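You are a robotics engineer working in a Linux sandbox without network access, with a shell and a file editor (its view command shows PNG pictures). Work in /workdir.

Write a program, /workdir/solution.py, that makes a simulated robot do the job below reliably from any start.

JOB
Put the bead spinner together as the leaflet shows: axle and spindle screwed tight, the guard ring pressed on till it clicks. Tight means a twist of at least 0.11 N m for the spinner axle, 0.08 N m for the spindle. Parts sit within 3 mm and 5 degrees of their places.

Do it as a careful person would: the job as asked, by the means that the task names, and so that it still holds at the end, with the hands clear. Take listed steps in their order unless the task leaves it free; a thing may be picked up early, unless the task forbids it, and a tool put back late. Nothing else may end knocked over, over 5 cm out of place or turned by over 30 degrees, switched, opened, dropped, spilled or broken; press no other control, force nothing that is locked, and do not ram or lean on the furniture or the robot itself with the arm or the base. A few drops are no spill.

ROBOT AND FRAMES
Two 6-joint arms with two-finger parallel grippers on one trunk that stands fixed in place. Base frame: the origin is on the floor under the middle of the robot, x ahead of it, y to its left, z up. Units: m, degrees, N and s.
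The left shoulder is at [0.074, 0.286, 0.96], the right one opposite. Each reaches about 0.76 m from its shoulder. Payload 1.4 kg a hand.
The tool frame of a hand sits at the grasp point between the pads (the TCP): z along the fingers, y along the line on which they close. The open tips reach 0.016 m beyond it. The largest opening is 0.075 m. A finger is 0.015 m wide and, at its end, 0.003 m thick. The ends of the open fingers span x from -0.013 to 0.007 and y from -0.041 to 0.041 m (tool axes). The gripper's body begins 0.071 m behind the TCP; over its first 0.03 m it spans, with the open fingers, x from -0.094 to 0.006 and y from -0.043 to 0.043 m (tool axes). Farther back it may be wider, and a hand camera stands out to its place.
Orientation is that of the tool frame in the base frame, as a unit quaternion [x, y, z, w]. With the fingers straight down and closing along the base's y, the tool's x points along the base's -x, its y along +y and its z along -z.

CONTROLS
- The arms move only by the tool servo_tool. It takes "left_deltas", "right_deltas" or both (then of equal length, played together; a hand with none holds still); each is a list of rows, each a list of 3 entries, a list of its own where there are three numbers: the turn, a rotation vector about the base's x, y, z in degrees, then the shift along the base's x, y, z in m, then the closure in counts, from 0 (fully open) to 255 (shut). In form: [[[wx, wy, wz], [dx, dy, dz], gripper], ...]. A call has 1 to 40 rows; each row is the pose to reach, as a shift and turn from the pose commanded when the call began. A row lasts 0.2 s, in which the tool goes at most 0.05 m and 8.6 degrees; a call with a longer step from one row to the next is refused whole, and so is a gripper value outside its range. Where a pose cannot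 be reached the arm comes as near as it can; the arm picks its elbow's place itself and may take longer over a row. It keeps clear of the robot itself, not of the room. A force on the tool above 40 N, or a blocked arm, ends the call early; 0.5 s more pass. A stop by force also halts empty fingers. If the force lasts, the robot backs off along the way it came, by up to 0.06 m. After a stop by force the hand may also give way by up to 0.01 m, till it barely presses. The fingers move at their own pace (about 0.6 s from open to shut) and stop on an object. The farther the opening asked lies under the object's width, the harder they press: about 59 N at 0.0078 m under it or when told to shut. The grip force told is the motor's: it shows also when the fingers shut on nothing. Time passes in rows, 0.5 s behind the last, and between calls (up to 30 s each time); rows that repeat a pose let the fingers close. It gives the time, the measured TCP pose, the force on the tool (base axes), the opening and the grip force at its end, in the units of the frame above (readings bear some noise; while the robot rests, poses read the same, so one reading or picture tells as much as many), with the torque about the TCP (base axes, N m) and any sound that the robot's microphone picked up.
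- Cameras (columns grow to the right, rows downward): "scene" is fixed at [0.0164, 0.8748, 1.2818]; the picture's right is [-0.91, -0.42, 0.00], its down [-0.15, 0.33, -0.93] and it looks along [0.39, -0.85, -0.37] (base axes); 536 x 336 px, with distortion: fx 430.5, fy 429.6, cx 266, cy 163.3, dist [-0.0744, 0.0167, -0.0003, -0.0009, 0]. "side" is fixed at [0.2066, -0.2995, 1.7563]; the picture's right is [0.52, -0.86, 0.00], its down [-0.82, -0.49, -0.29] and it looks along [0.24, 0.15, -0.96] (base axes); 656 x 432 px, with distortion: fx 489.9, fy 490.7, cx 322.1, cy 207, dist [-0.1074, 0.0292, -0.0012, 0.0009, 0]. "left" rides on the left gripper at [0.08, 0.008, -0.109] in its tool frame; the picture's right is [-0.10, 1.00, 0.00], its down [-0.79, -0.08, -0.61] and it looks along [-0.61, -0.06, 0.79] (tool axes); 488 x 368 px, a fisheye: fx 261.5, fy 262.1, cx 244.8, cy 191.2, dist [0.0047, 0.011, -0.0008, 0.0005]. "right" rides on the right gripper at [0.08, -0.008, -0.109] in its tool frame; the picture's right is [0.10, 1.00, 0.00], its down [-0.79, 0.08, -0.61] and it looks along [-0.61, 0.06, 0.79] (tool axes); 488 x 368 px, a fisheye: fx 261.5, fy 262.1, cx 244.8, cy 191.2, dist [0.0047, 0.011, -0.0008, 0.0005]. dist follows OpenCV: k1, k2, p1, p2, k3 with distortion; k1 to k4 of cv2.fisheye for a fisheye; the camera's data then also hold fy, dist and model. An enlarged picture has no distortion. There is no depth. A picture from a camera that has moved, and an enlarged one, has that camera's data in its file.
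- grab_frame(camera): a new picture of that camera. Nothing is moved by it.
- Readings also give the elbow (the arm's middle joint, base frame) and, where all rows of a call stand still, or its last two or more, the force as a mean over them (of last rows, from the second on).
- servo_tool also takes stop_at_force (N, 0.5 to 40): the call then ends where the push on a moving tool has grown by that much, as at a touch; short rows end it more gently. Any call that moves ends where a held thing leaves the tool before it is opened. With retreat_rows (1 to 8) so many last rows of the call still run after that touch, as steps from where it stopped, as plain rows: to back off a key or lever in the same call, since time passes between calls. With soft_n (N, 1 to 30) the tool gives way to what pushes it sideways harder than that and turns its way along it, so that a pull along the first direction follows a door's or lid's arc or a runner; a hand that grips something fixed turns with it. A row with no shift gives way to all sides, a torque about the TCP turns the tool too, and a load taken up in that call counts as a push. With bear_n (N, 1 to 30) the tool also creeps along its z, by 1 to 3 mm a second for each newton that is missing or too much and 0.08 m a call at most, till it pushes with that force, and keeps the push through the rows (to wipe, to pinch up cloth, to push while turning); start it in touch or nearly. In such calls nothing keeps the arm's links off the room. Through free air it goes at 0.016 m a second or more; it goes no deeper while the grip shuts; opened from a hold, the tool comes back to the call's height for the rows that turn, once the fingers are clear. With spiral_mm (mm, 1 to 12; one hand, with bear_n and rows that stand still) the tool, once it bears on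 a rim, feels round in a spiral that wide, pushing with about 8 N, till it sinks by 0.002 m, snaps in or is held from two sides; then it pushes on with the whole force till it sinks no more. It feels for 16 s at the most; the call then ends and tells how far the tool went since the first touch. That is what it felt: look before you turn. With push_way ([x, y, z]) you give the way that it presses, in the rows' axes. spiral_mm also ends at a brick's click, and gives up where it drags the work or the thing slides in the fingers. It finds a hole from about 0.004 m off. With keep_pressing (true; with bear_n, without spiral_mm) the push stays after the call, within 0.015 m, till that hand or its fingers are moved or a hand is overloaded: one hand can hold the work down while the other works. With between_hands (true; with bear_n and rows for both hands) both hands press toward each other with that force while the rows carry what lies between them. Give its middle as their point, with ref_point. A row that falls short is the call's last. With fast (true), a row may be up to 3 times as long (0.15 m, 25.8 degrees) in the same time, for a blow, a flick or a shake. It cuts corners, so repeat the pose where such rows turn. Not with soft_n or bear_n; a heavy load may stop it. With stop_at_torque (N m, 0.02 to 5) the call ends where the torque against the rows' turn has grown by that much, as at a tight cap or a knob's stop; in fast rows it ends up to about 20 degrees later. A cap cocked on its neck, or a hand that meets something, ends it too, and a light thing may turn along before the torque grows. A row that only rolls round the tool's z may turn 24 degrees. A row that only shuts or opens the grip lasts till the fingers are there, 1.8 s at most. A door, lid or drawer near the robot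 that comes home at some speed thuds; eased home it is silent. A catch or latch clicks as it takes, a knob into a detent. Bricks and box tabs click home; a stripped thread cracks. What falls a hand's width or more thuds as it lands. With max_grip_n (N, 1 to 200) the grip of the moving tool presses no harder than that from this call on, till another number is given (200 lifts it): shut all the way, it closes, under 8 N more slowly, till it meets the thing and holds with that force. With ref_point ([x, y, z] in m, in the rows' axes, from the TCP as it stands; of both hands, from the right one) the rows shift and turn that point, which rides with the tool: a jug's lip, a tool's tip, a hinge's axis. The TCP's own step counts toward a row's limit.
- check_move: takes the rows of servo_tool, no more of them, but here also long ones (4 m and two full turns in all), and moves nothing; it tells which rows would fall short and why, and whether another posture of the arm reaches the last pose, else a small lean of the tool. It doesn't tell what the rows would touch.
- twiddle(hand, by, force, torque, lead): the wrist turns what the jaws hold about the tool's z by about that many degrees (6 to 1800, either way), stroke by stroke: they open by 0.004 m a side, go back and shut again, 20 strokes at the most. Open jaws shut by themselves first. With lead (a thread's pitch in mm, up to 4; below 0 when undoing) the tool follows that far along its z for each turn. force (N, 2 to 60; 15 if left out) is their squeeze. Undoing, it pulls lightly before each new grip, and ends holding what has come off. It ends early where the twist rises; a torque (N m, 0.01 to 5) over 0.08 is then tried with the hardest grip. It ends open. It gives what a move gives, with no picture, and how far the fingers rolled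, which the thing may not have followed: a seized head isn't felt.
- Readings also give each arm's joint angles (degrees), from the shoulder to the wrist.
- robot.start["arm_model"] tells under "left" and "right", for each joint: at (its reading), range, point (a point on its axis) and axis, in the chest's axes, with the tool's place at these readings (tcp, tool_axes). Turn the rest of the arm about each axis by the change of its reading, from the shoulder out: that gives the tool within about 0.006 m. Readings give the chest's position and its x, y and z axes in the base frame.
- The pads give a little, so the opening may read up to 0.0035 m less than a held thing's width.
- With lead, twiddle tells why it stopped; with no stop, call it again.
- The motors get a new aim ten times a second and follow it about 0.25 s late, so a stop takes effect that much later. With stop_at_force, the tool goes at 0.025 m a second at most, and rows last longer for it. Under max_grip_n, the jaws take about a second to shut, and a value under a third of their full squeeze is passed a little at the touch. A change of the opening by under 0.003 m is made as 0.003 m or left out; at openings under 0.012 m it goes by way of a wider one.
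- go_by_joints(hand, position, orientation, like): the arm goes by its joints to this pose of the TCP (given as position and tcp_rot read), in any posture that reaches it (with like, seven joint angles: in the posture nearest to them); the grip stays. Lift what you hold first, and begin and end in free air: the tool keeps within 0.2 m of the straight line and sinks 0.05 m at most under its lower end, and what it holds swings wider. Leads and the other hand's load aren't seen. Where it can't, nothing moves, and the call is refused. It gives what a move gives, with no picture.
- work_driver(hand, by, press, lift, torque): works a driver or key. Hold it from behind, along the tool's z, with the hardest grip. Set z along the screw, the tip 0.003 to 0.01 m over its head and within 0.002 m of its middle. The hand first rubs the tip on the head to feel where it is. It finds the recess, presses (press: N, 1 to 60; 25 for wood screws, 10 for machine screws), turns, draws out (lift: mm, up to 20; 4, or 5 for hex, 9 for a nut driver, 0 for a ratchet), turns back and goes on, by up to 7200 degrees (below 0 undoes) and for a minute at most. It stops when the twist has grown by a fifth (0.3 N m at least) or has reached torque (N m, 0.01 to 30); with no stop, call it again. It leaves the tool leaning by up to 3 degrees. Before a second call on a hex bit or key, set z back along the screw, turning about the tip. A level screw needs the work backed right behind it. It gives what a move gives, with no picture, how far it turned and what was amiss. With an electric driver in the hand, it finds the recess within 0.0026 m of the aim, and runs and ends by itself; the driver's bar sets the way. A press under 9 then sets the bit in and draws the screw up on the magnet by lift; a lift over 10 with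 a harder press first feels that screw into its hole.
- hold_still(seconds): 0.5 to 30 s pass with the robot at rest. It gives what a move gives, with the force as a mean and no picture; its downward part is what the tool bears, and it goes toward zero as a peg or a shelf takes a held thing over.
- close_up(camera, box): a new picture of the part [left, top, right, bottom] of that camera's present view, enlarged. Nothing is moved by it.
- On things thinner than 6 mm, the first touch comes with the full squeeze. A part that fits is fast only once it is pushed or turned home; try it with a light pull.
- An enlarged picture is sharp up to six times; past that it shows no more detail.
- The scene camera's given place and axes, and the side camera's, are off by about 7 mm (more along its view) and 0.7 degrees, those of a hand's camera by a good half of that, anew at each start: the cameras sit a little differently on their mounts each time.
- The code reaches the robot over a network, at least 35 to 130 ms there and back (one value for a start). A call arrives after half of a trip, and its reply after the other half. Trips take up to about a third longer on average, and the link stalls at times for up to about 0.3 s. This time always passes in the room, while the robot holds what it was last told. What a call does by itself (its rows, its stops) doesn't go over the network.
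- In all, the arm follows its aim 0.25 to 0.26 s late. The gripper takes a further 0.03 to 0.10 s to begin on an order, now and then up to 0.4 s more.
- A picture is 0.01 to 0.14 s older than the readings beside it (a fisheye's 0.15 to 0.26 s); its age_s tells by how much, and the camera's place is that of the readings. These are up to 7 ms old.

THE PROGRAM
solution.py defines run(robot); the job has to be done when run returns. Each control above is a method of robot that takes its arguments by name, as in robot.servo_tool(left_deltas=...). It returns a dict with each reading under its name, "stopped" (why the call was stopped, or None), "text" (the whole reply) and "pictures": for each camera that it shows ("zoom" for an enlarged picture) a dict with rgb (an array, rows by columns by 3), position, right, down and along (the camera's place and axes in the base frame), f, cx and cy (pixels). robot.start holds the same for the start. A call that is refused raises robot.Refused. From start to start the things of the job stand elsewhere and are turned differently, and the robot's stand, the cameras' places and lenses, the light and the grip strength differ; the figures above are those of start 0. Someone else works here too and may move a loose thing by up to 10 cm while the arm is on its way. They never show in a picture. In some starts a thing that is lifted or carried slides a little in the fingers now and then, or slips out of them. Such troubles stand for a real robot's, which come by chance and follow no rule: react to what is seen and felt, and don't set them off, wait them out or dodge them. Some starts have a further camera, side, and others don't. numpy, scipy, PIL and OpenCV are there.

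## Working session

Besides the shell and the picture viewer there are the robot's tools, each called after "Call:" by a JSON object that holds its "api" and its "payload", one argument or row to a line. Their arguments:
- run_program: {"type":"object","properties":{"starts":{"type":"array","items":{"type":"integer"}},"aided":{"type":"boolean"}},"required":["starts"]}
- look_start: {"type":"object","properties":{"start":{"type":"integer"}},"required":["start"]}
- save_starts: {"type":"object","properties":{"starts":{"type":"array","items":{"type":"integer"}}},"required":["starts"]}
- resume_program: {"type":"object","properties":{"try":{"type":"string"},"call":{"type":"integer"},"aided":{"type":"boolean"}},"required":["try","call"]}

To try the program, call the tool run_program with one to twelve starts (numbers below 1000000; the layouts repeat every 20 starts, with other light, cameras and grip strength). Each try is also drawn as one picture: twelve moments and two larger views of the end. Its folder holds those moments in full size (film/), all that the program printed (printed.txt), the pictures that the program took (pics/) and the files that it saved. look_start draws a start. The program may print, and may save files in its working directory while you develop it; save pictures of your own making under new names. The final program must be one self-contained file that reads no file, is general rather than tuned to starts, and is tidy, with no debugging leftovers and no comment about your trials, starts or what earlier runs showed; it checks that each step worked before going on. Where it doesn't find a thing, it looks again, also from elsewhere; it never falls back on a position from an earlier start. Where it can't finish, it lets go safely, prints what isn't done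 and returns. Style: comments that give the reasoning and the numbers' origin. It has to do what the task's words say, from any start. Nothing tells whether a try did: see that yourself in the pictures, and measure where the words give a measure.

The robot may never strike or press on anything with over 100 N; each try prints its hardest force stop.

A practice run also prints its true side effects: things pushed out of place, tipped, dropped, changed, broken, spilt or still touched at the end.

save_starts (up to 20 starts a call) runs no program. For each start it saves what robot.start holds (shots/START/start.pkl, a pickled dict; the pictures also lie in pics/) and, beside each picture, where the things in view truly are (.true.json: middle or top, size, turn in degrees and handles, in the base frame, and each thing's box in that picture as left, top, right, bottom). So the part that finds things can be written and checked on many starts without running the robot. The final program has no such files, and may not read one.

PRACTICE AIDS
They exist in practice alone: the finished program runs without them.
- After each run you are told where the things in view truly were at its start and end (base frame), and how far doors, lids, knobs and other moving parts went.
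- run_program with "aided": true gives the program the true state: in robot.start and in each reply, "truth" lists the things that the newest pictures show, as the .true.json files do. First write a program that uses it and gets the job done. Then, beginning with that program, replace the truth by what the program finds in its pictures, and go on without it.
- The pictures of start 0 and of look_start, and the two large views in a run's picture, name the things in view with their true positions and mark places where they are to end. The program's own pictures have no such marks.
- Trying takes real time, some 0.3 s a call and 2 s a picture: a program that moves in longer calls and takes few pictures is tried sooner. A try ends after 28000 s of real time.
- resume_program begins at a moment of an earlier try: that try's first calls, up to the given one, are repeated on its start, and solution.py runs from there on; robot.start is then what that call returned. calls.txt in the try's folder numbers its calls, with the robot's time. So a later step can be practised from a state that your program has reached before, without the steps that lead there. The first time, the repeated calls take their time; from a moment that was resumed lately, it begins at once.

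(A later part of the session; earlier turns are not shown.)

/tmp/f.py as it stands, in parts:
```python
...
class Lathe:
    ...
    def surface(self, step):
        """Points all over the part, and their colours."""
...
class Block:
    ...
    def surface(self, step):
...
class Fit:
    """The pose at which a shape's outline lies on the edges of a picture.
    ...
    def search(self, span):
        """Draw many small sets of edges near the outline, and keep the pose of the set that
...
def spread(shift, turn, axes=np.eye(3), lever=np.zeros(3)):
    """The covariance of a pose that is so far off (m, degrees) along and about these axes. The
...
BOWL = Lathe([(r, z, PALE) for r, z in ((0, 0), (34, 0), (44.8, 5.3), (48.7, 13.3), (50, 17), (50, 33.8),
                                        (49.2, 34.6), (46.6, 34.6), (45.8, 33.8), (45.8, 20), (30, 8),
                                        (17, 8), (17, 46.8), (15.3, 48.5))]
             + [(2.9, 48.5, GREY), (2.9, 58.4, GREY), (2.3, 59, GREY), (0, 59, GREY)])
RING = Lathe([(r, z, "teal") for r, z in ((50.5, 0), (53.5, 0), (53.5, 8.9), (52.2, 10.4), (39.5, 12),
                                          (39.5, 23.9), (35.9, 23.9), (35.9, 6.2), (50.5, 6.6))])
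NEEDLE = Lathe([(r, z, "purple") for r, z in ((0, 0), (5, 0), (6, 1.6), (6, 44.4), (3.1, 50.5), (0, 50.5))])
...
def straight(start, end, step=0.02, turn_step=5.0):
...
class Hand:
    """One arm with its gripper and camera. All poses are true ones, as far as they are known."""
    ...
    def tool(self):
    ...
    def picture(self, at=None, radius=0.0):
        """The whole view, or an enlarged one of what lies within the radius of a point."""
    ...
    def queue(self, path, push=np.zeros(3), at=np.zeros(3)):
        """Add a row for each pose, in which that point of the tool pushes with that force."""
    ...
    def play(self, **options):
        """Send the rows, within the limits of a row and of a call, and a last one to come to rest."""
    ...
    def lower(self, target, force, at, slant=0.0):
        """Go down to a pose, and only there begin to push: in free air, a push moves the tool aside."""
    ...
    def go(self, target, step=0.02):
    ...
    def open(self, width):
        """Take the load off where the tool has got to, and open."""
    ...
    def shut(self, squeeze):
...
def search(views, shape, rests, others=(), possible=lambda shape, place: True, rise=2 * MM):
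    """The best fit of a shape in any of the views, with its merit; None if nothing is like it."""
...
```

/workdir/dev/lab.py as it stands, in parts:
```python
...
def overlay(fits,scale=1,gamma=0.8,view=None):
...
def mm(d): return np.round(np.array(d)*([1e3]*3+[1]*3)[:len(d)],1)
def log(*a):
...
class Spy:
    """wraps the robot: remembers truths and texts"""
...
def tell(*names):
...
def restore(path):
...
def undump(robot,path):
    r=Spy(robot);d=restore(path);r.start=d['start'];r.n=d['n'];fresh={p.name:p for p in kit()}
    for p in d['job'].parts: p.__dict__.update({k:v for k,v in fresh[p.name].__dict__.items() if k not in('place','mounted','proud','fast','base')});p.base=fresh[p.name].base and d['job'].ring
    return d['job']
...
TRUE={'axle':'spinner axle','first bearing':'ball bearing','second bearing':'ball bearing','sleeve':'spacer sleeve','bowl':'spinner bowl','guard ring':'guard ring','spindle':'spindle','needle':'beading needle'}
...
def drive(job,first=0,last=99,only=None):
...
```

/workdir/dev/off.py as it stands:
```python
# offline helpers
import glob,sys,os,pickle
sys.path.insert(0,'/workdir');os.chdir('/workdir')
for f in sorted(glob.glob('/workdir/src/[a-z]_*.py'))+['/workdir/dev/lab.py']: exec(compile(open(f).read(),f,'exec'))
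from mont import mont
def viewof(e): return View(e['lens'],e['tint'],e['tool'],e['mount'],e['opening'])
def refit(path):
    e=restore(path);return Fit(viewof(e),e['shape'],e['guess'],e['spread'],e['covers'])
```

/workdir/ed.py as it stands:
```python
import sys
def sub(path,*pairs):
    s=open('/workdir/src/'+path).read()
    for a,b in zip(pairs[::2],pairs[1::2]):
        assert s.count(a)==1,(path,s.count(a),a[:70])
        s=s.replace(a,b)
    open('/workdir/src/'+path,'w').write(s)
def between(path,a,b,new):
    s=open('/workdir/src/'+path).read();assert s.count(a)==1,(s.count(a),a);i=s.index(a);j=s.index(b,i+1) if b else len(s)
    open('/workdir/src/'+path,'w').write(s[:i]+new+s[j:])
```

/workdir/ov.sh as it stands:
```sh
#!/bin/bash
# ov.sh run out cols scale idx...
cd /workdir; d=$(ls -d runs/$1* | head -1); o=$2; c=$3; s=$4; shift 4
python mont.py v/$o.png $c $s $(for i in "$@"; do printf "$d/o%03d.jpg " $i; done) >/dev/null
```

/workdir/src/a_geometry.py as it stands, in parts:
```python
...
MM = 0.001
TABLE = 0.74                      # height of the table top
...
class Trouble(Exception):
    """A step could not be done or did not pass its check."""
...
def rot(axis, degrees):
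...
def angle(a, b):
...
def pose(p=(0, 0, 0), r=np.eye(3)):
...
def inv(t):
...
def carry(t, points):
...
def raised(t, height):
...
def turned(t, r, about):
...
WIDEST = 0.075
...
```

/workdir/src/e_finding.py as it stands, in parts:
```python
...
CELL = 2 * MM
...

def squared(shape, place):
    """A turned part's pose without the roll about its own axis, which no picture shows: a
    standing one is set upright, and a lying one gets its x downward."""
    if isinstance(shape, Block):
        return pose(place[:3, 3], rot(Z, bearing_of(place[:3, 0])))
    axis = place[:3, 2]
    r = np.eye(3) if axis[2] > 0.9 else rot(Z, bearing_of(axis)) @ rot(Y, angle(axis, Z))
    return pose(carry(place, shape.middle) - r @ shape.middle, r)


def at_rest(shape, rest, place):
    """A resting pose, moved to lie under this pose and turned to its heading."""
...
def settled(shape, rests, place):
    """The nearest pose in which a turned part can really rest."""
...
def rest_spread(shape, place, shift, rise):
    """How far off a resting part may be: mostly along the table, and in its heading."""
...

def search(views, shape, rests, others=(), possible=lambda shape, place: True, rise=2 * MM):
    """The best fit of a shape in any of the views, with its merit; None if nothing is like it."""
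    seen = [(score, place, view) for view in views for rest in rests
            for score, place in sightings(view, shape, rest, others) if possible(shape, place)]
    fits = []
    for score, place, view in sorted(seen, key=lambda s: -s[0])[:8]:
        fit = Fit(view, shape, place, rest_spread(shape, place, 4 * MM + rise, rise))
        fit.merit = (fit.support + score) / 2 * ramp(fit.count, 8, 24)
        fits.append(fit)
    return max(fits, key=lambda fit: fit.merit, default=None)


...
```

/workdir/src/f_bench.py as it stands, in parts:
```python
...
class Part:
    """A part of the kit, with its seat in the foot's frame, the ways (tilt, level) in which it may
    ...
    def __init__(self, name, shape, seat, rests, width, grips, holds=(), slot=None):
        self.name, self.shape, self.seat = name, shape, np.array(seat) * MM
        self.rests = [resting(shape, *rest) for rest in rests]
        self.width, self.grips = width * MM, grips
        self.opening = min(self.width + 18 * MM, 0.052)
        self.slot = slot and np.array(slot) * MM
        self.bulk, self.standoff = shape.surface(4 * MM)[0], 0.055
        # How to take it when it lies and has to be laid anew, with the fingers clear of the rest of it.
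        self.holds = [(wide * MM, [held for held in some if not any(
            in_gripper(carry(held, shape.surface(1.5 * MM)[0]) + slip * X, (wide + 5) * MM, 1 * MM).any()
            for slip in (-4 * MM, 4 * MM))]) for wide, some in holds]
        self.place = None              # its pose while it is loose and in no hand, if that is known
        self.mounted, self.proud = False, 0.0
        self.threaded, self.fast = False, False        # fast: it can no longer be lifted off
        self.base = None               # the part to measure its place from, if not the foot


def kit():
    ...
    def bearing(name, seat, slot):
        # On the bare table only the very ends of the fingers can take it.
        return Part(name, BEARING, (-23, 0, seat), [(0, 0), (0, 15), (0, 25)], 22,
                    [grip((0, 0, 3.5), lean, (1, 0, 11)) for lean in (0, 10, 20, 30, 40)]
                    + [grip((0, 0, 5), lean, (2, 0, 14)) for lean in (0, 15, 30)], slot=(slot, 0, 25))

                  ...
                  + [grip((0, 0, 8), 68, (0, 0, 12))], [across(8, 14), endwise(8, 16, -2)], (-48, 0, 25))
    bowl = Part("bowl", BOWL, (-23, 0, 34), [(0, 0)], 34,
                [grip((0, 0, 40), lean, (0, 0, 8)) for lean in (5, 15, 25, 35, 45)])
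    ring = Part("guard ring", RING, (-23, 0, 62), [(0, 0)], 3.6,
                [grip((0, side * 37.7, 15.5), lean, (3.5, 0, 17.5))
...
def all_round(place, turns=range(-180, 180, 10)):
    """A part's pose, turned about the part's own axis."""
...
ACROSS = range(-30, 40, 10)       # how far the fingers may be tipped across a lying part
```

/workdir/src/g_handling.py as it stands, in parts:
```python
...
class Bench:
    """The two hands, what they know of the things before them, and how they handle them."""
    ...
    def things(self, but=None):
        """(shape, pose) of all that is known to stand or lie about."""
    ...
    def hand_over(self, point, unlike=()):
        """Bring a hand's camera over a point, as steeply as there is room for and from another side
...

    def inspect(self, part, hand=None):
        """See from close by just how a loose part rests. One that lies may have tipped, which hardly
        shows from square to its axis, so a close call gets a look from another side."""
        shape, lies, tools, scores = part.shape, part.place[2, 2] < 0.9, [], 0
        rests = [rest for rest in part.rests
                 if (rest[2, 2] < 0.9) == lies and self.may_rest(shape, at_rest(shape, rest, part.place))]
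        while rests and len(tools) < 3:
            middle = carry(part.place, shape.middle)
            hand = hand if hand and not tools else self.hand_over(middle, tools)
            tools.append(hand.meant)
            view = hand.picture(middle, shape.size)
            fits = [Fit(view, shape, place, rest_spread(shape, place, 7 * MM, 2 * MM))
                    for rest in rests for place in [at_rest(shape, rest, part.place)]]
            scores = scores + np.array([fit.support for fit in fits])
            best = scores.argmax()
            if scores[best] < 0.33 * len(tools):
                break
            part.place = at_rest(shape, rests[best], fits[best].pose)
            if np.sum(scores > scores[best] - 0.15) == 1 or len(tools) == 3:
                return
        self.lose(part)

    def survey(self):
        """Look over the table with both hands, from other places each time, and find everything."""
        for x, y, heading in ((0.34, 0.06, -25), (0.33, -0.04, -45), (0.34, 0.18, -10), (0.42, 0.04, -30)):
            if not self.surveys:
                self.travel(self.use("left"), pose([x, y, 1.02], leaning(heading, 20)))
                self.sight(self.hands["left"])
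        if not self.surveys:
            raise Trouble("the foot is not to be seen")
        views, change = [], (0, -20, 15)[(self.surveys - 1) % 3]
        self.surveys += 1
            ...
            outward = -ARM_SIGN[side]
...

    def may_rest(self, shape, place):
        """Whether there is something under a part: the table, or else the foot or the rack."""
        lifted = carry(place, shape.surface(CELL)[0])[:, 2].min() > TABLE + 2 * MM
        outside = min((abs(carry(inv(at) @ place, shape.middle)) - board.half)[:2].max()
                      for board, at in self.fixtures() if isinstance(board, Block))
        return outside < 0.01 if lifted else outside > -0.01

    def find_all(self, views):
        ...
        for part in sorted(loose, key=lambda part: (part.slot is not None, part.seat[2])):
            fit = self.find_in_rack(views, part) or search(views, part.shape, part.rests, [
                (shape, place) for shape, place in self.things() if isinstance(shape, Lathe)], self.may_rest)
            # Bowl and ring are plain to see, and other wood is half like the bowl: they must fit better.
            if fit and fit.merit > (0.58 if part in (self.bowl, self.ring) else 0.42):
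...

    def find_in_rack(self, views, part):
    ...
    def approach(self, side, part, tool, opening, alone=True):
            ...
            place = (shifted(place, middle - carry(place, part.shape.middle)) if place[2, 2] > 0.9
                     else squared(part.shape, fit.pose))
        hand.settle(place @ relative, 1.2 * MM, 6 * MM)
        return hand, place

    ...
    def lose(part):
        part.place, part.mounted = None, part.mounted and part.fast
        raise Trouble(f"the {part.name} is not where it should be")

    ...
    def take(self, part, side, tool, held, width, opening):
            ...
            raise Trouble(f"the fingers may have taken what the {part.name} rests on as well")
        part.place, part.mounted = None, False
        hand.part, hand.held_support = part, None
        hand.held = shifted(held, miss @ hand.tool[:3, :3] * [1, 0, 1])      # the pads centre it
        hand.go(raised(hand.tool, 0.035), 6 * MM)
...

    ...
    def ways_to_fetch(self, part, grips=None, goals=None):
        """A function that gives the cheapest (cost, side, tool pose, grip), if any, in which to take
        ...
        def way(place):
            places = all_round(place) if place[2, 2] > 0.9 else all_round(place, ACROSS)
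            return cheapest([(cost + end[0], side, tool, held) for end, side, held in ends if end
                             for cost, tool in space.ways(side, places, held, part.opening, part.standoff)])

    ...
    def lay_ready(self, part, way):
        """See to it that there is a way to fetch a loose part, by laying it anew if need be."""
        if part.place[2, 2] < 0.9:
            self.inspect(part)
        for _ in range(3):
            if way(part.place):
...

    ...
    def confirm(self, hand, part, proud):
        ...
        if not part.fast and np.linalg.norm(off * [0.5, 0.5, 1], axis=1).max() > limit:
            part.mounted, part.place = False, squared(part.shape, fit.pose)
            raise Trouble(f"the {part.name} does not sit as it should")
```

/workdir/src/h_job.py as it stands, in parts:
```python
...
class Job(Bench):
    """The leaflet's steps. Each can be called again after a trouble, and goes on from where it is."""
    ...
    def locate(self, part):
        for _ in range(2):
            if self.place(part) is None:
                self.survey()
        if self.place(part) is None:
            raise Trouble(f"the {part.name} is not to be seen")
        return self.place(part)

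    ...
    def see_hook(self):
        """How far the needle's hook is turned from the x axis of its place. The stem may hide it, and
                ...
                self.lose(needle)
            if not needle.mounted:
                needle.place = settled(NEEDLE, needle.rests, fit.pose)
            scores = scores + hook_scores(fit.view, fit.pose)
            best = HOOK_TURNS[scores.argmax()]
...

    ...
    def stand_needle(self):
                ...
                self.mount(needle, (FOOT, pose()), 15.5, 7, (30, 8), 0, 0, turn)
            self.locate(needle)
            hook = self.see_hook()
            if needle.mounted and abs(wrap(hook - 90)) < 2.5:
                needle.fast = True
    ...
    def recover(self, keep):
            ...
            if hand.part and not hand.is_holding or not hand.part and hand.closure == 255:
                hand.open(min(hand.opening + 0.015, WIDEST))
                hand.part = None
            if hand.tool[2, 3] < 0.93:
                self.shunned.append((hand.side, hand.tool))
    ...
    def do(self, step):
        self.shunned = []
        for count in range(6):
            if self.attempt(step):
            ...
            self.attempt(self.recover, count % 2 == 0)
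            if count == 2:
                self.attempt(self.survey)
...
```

```bash
cd /workdir && grep -E -A22 "^--- (317|318|319|320|321|322|491|492|493|495|496) " runs/057_start179/replies.txt | grep -E "^---|right_(pos|wrist_f|joint|wrist_t)" | cut -c1-150 | grep -v close_up | awk '!s[$0]++' | head -70; ./ov.sh 057_start179 a 3 1 120 121 122
```

```text
--- 317 servo_tool {'right_deltas': (4, array([-0.3,  0.4, -0. ]), array([-1.5,  0.1, -5.4]), 31)}
right_position: [0.5628, -0.1094, 0.9035]
right_wrist_force: [-0.5, -0.4, -1.0]
right_wrist_torque: [0.02, -0.01, 0.01]
right_joint angles: [23.4, 36.2, 0.0, 80.5, 24.6, 101.3, 10.0]
--- 318 servo_tool {'right_deltas': (7, array([-5.1, 20.3, 11. ]), array([-19.9,  32.2,   4.6]), 31)}
right_position: [0.5431, -0.0803, 0.916]
right_wrist_force: [-10.0, -5.1, -1.8]
right_wrist_torque: [0.02, -0.08, -0.02]
right_joint angles: [25.4, 58.5, 0.0, 31.8, 69.9, 94.0, 4.0]
--- 319 servo_tool {'right_deltas': (2, array([ 0. ,  0.2, -0. ]), array([ 1.5,  2.6, -5.1]), 31)}
right_position: [0.549, -0.0751, 0.9118]
right_wrist_force: [-5.8, -2.7, -0.9]
right_wrist_torque: [0.03, -0.08, 0.03]
right_joint angles: [25.6, 62.3, 0.0, 25.5, 72.0, 93.9, 4.1]
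--- 320 servo_tool {'right_deltas': (2, array([-0.5,  1. ,  0. ]), array([-5.7, -2.7, -2.4]), 31)}
right_position: [0.5373, -0.0819, 0.8947]
right_wrist_force: [0.2, 0.4, 0.4]
right_wrist_torque: [-0.08, 0.01, -0.03]
right_joint angles: [25.4, 61.3, 0.0, 30.8, 71.3, 93.6, 3.9]
--- 321 servo_tool {'right_deltas': (6, array([-0.8,  2.2, -0. ]), array([-24.3, -14.4,  41.1]), 31)}
right_position: [0.5141, -0.0919, 0.9456]
right_wrist_force: [3.4, 1.5, 2.3]
right_wrist_torque: [-0.04, 0.05, 0.0]
right_joint angles: [25.4, 55.6, 0.0, 29.8, 79.0, 93.4, 3.7]
--- 322 servo_tool {'right_deltas': (4, array([-0.1, -0.4, -0.3]), array([ 4. ,  1.2, -4.1]), 31)}
right_position: [0.519, -0.0899, 0.9414]
right_wrist_force: [-2.2, -1.1, -1.4]
right_wrist_torque: [0.01, -0.03, 0.01]
right_joint angles: [25.4, 56.5, 0.0, 29.1, 78.2, 93.5, 3.9]
--- 491 servo_tool {'right_deltas': (2, array([ 0.9, -0.9,  0.5]), array([-0.1,  1.2, -1.2]), 65)}
right_position: [0.5983, -0.2425, 0.8841]
right_wrist_force: [1.0, 0.3, 0.2]
right_wrist_torque: [0.0, 0.03, -0.01]
right_joint angles: [15.2, 35.3, 0.0, 97.0, -1.8, 128.2, 28.9]
--- 492 servo_tool {'right_deltas': (2, array([ 0.5, -0.4,  0.3]), array([1.3, 0.6, 4.1]), 65)}
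right_position: [0.599, -0.2419, 0.8839]
right_wrist_force: [0.5, -0.2, -1.5]
right_wrist_torque: [-0.03, 0.0, 0.02]
right_joint angles: [15.1, 35.2, 0.0, 97.1, -2.0, 127.6, 28.8]
--- 493 servo_tool {'right_deltas': (2, array([ 0.2, -0.4, -0. ]), array([ 0.8, -0.2,  4.1]), 65)}
right_position: [0.6001, -0.2413, 0.8868]
right_wrist_force: [-0.5, 0.2, -0.5]
right_wrist_torque: [-0.03, 0.02, -0.01]
right_joint angles: [15.2, 35.0, 0.0, 97.0, -2.1, 127.6, 28.9]
--- 495 servo_tool {'right_deltas': (6, array([0.1, 0.1, 0.3]), array([ -0.6,  -7.4, -59.9]), 65)}
right_position: [0.6164, -0.2474, 0.8652]
right_wrist_force: [-0.6, -0.3, 4.4]
right_wrist_torque: [-0.06, 0.13, 0.02]
right_joint angles: [14.2, 39.0, 0.0, 100.8, -16.8, 127.6, 27.8]
--- 496 servo_tool {'right_deltas': (7, array([ 0.8, -6.7, -0.5]), array([17.1,  0.2, 93.9]), 65)}
right_position: [0.6175, -0.2486, 0.9199]
right_wrist_force: [-0.5, -0.1, -0.9]
right_wrist_torque: [0.0, -0.05, -0.02]
right_joint angles: [14.0, 32.9, 0.0, 97.3, -8.0, 127.3, 27.3]
--- 497 servo_tool {'right_deltas': (11, array([ 1.5, 41.5, 36. ]), array([-25.8,  -0.3,  14.8]), 65)}
```

View /workdir/v/a.png

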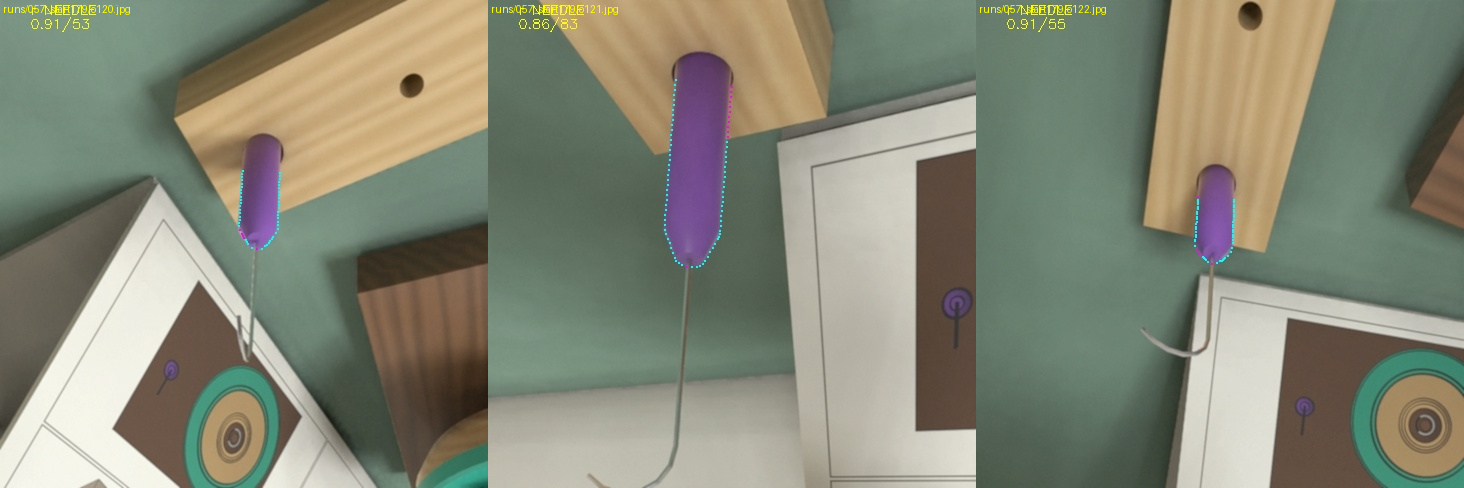

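```bash
cd /workdir && cat > dev/t34.py <<'E'
import glob,re,sys
import numpy as np
n=0
for d in sorted(glob.glob('runs/04[1-9]*/log.txt')+glob.glob('runs/0[5-9]*/log.txt')):
    L=open(d).read().split('\n');held=False;out=[];k=0;name=''
    if not any('STEP 0' in l for l in L): continue
    n+=1
    for l in L:
        w=l.split()
        if len(w)<4: continue
        if w[2]=='AT': name=l.split('AT ')[1].split(' hd')[0];held=False
        if w[2]=='shut': held=True;k+=1;t0=float(w[1])
        if w[2] in('CONFIRMED','twist','INSPECTED','hookview'): held=False
        if 'left the tool' in l and 'TROUBLE' in l or 'slipped out' in l: out.append('OUT %s #%d +%.0fs'%(name,k,float(w[1])-t0));held=False
        if held and w[2][0]=='o' and w[4].lower() in name and float(w[5].split('/')[0])>0.5:
            v=np.array(re.search(r'\[(.*)\]',l).group(1).split(),float)
            if np.linalg.norm(v[:3])>5.5: out.append('slide %s #%d +%.0fs %s'%(name,k,float(w[1])-t0,v.round().astype(int)))
    print(d.split('/')[1],'; '.join(out)) if out else None
print(n)
E
python dev/t34.py
```

```text
041_start12 slide axle right #1 +40s [ 6 -4  3 -1 -3  0]
041_start6 slide needle right #14 +19s [-1 -6  2 -1  0  0]; slide needle right #15 +10s [-1  6  2 18  1 -1]; slide needle right #15 +10s [ 0  6 -1  8  0  0]; slide needle right #15 +30s [ 0 -5  3 -6 -1  0]
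047_start1 slide needle right #12 +20s [-6  2  1  1 -1  0]; slide needle right #13 +19s [-7  1  3  1 -1  0]
047_start12 slide axle right #1 +38s [ 9 -2  1  0 -1  0]
047_start2 slide axle right #1 +34s [ 7  2 -2  0  0  0]
047_start3 slide needle right #13 +11s [-4  7 -2  0 -1  0]; slide needle right #13 +22s [-6  6 -2  0  0  0]; slide needle right #14 +11s [-2  5 -2  0 -2  0]
049_start11 slide axle left #2 +43s [ 5 -7  2 -1  0  0]; slide needle right #13 +13s [ 1 -7 -1 -1 -1  0]
049_start4 OUT axle right #1 +3s; slide needle right #14 +6s [ 0 -4  4  0 -1  0]; slide needle right #14 +6s [ 0 -5  6  3 -1  0]
049_start5 slide needle right #12 +12s [ 4 -4 -4  0 -1  0]
049_start9 slide axle right #1 +36s [7 7 6 0 0 0]
051_start13 OUT axle right #6 +17s; slide needle right #17 +10s [ 3 -3 -4  0 -1  0]
051_start15 slide axle right #1 +36s [ 6  5  2  0 -1  0]; slide needle right #12 +11s [ 9 -2 -3  0  0  0]
051_start16 slide axle right #2 +41s [ 3 -5  3  0 -1  0]; slide needle right #14 +15s [ 6 -7 -3 -2 -1  0]
051_start18 slide axle right #2 +42s [11  0  0  0  0  0]
051_start9 slide axle right #1 +39s [ 1 -3  5  0  0  0]
052_start120 slide needle right #11 +10s [ 5 -2 -3  0 -1  0]
052_start127 slide needle left #12 +9s [-7  2  2  2  9  0]; slide needle left #12 +9s [-7 14 12 37 11  2]; slide needle left #12 +26s [-1  7 12  6  0  1]; slide needle left #12 +41s [-2 13  4  4  0  0]; slide needle left #12 +54s [-1  4 10 10  2  0]
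056_start140 slide bowl left #7 +5s [ 0 -1 -9 -1  0  0]
056_start147 OUT axle right #1 +6s; slide axle left #3 +3s [  1   1 -17   1  -1   0]
056_start150 slide axle right #1 +30s [ 6 -2 -1  0  0  0]; slide needle right #15 +14s [  2 -11  -2   0   0   0]
056_start161 slide axle left #1 +42s [5 3 2 0 0 0]
056_start162 slide needle right #12 +13s [  4 -10   0   0   0   0]
057_start165 slide needle right #11 +12s [ 3 -4 -3  0 -1  0]
057_start166 slide guard ring right #10 +2s [ 0  6  2  1  2 -4]; slide guard ring right #10 +2s [-1  6  2  1  2  0]; slide needle right #14 +13s [  1 -12  -2  -1   0   0]
057_start168 OUT guard ring left #9 +5s
057_start169 slide axle right #1 +44s [-2 -2  5  0  0  0]
057_start171 slide axle left #2 +45s [ 6 -1  1 -1  0  0]; slide needle right #14 +13s [ 1 -6 -1 -1  0  0]
057_start175 slide guard ring right #9 +3s [ 1  5  2  0 -2  0]; slide needle right #13 +10s [ 3  6 -3  0 -1  0]
057_start176 slide axle right #3 +42s [ 1 -6  2  0 -1  0]; slide needle right #15 +13s [  2 -11  -2  -2  -1   0]
057_start178 slide axle right #2 +39s [ 9 -2  0  0  0  0]; slide needle right #13 +11s [ 3 -4 -4  2 -2  0]
057_start179 slide axle right #1 +47s [ 4 -5  2 -1  0  0]; slide spindle left #9 +23s [13  0 -2  0  0  0]; slide needle right #11 +10s [ 5 -4 -4  0 -1  0]
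47
```

```bash
cd /workdir && python - <<'E'
exec(open('/workdir/ed.py').read())
between('g_handling.py','    def inspect(self, part, hand=None):','    def survey(self):','''    def inspect(self, part, hand=None):
        """See from close by just how a loose part rests. One that lies may have tipped, which hardly
        shows from square to its axis, so a close call gets a look from another side. One that has
        gone astray may also lean on something."""
        shape, lies, tools, scores, askew = part.shape, part.place[2, 2] < 0.9, [], 0, None
        rests = [rest for rest in part.rests
                 if (rest[2, 2] < 0.9) == lies and self.may_rest(shape, at_rest(shape, rest, part.place))]
        while (rests or part.astray) and len(tools) < 3:
            middle = carry(part.place, shape.middle)
            hand = hand if hand and not tools else self.hand_over(middle, tools)
            tools.append(hand.meant)
            view = hand.picture(middle, shape.size + 0.01 * part.astray)
            fits = [Fit(view, shape, place, rest_spread(shape, place, 7 * MM, 2 * MM))
                    for rest in rests for place in [at_rest(shape, rest, part.place)]]
            places = [at_rest(shape, rest, fit.pose) for rest, fit in zip(rests, fits)]
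            supports = [fit.support for fit in fits]
            if part.astray:
                # With more freedom an outline always fits a little better, so that counts for less.
                askew = free_fit(view, shape, part.place, askew)
                places, supports = places + [squared(shape, askew.pose, 0)], supports + [askew.support - 0.12]
            scores = scores + np.array(supports)
            best = scores.argmax()
            if scores[best] < 0.33 * len(tools):
                break
            part.place = places[best]
            sure = np.sum(scores[:len(rests)] > scores[best] - 0.15) == 1 if best < len(rests) else len(tools) > 1
            if sure or len(tools) == 3:
                return
        self.lose(part)

''')
sub('g_handling.py',
'''        part.place, part.mounted = None, part.mounted and part.fast
''','''        part.place, part.mounted, part.astray = None, part.mounted and part.fast, True
''',
'''        part.place, part.mounted = None, False
        hand.part, hand.held_support = part, None
''','''        part.place, part.mounted, part.astray = None, False, False
        hand.part, hand.held_support = part, None
''',
'''            places = all_round(place) if place[2, 2] > 0.9 else all_round(place, ACROSS)
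''','''            places = all_round(place) if place[2, 2] > 0.5 else all_round(place, ACROSS)
''',
'''        if part.place[2, 2] < 0.9:
            self.inspect(part)
''','''        if part.astray or part.place[2, 2] < 0.9:
            self.inspect(part)
''',
'''                     else squared(part.shape, fit.pose))
''','''                     else squared(part.shape, fit.pose))
            hand.queue(straight(hand.meant, raised(place @ relative, height)))       # aside first, then down
''',
'''            part.mounted, part.place = False, squared(part.shape, fit.pose)
''','''            part.mounted, part.place, part.astray = False, squared(part.shape, fit.pose), True
''')
sub('e_finding.py',
'''def squared(shape, place):
    """A turned part's pose without the roll about its own axis, which no picture shows: a
    standing one is set upright, and a lying one gets its x downward."""''',
'''def squared(shape, place, upright=25):
    """A turned part's pose without the roll about its own axis, which no picture shows: one that
    is tilted by less than so many degrees is set upright, and any other gets its x downward."""''',
'''np.eye(3) if axis[2] > 0.9 else''','''np.eye(3) if angle(axis, Z) < upright else''',
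'''def search(views,''','''def free_fit(view, shape, place, earlier=None):
    """A fit of a part that may be tilted in any way, near a pose or an earlier fit in another view."""
    def fit_near(place, shift, tilt):
        return Fit(view, shape, place, spread(shift, [tilt, tilt, 0.01], place[:3, :3], -place[:3, :3] @ shape.middle))

    if earlier and earlier.support > 0.45:
        return Fit(view, shape, earlier.pose, np.linalg.inv(earlier.information + earlier.prior) + spread(3 * MM, 1.5))
    middle = carry(place, shape.middle)
    guesses = [place] + [raised(turned(place, rot(axis, 20), middle), 0.1 * shape.size) for axis in (X, Y, -X, -Y)]
    return max((fit_near(fit_near(guess, 8 * MM, 12).pose, 3 * MM, 4) for guess in guesses), key=lambda fit: fit.support)


def search(views,''')
sub('f_bench.py','''        self.mounted, self.proud = False, 0.0
''','''        self.astray = False            # whether it has fallen, or was not where it should be
        self.mounted, self.proud = False, 0.0
''',
'''Part("bowl", BOWL, (-23, 0, 34), [(0, 0)], 34''','''Part("bowl", BOWL, (-23, 0, 34), [(0, 0), (0, 20.5)], 34''',
'''RING, (-23, 0, 62), [(0, 0)], 3.6''','''RING, (-23, 0, 62), [(0, 0), (0, 20.5), (0, 62)], 3.6''',
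'''[(0, 0), (0, 15), (0, 25)], 22''','''[(0, 0), (0, 15), (0, 20.5), (0, 25)], 22''')
sub('h_job.py','''                hand.open(min(hand.opening + 0.015, WIDEST))
                hand.part = None
''','''                if hand.part:
                    hand.part.astray = True
                hand.open(min(hand.opening + 0.015, WIDEST))
                hand.part = None
''',
'''            self.locate(needle)
            hook = self.see_hook()
''','''            if self.locate(needle)[2, 2] < 0.9:
                self.lay_ready(needle, self.ways_to_fetch(needle, needle.grips[-2:]))
            hook = self.see_hook()
''',
'''            if not needle.mounted:
                needle.place = settled(NEEDLE, needle.rests, fit.pose)
''','''            if not needle.mounted and place[2, 2] > 0.9:
                needle.place = settled(NEEDLE, needle.rests, fit.pose)
''')
E
cat > dev/t35.py <<'E'
exec(open('/workdir/dev/off.py').read())
ims=[]
for k in (99,106,114,116,123):
    e=restore('runs/057_start168/fit%03d.pkl'%k);t0=time.time();f=free_fit(viewof(e),RING,e['guess']);print(round(f.support,2),mm(carry(f.pose,RING.middle)),round(angle(f.pose[:3,2],Z)),[(t['centre'],t['tilt']) for t in e['truth']['guard ring']],round(time.time()-t0,1));ims.append(overlay([f]))
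cv2.imwrite('v/a.png',np.hstack(ims[:4])[...,::-1])
E
python dev/t35.py
```

```text
0.94 [444.9  62.3 762.2] 12 [([0.447, 0.07, 0.762], 11)] 1.4
0.85 [443.4  68.  762.9] 12 [([0.447, 0.07, 0.762], 11)] 1.4
0.92 [445.8  64.  762. ] 12 [([0.447, 0.07, 0.762], 11)] 1.2
0.93 [449.7  58.8 761.9] 12 [([0.45, 0.062, 0.762], 12)] 0.8
0.92 [447.9  58.4 761.8] 12 [([0.45, 0.062, 0.762], 12)] 1.1
```

View /workdir/v/a.png

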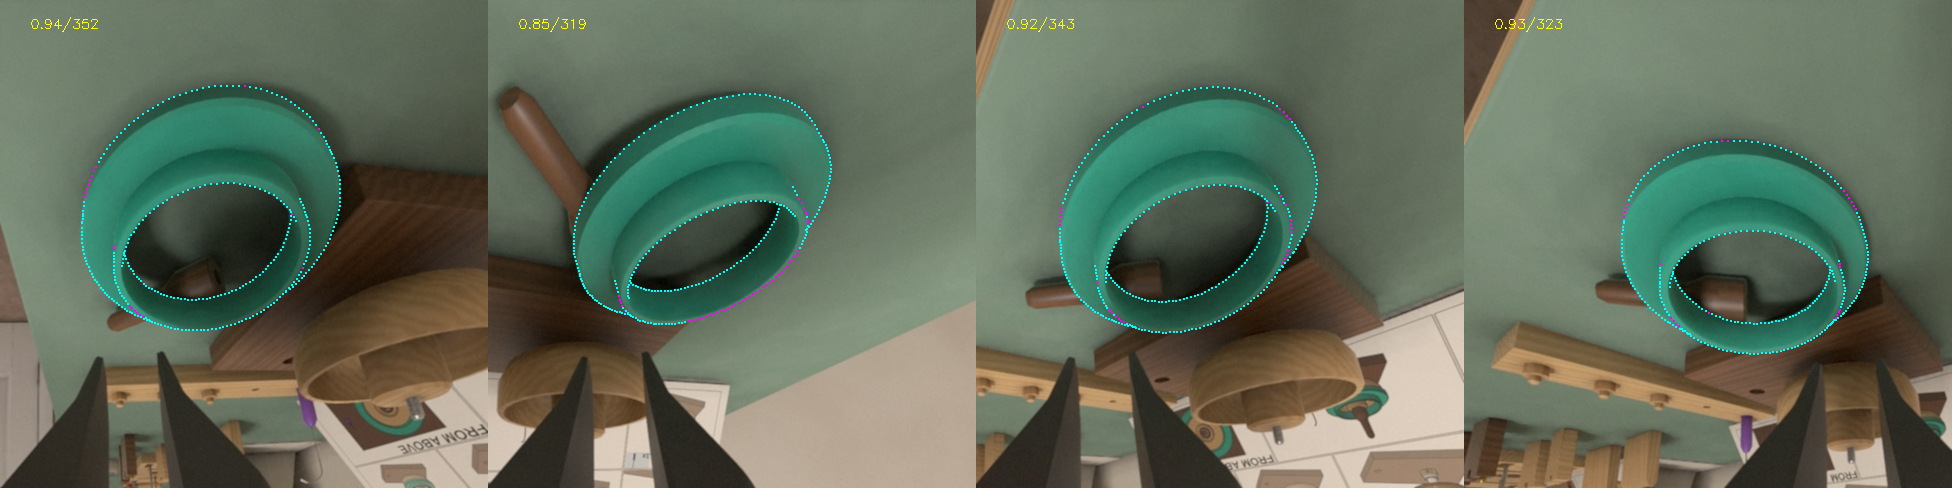

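```bash
cd /workdir && python - <<'E'
exec(open('/workdir/ed.py').read())
sub('h_job.py','''                if hand.part:
                    hand.part.astray = True
''','',
'''            if self.place(part) is None:
                self.survey()
''','''            if self.place(part) is None:
                part.astray = True
                self.survey()
''',
'for count in range(6):','for count in range(8):','if count == 2:','if count % 4 == 3:')
sub('g_handling.py','''            fit = self.find_in_rack(views, part) or search(views, part.shape, part.rests, [
                (shape, place) for shape, place in self.things() if isinstance(shape, Lathe)], self.may_rest)
''','''            # One that has gone astray may lie on anything; only what it could be taken for is left out.
            rests = [rest for rest in part.rests if part.astray or not is_lifted(part.shape, rest)]
            others = [(shape, place) for shape, place in self.things() if isinstance(shape, Lathe)
                      and (not part.astray or set(shape.colours) & set(part.shape.colours))]
            fit = self.find_in_rack(views, part) or search(views, part.shape, rests, others, self.may_rest)
''',
'''        lifted = carry(place, shape.surface(CELL)[0])[:, 2].min() > TABLE + 2 * MM
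''','',
'''outside < 0.01 if lifted else''','''outside < 0.01 if is_lifted(shape, place) else''')
sub('e_finding.py','''def squared(shape''','''def is_lifted(shape, place):
    return carry(place, shape.surface(CELL)[0])[:, 2].min() > TABLE + 2 * MM


def squared(shape''')
E
sed -i "s/'place','mounted','proud','fast','base')});p.base=/'place','mounted','proud','fast','base','astray')});p.__dict__.setdefault('astray',False);p.base=/" dev/lab.py dev/t15.py
cat > dev/z8.py <<'E'

# drop tests: let parts fall on their way to the foot
def run(robot):
    r=Spy(robot);job=Job(r);seed=int(abs(r.start['pictures']['left']['rgb'].astype(int).sum()))%100000;rng=np.random.default_rng(seed)
    names=[p.name for p in job.parts]
    todo=set(rng.choice(names[1:4],1))|set(rng.choice(names[4:6],1))|set(rng.choice(names[6:8],1))
    if rng.random()<.5: todo|=set(rng.choice(names,1))
    log('TODROP',[str(t) for t in todo])
    follow,put_in=Hand.follow,Bench.put_in;armed=[False]
    def put(s,hand,*a):
        armed[0]=hand.part.name in todo;return put_in(s,hand,*a)
    def fol(s,path):
        if armed[0] and s.part:
            armed[0]=False;todo.discard(s.part.name);k=int(rng.uniform(0.1,0.85)*len(path))+1
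            follow(s,path[:k]);where=mm(carry(s.tool@s.held,s.part.shape.middle));s.open(s.opening+0.006);s.queue([s.meant]*3);s.play();s.go(raised(s.meant,0.03));s.shut(30);s.picture()
            log('DROPPED',s.part.name,k,len(path),where,tell(TRUE[s.part.name]));raise Trouble('test drop')
        return follow(s,path)
    Hand.follow,Bench.put_in=fol,put
    drive(job)
E
./mk.sh dev/z8.py
```

```text
(no output)
```

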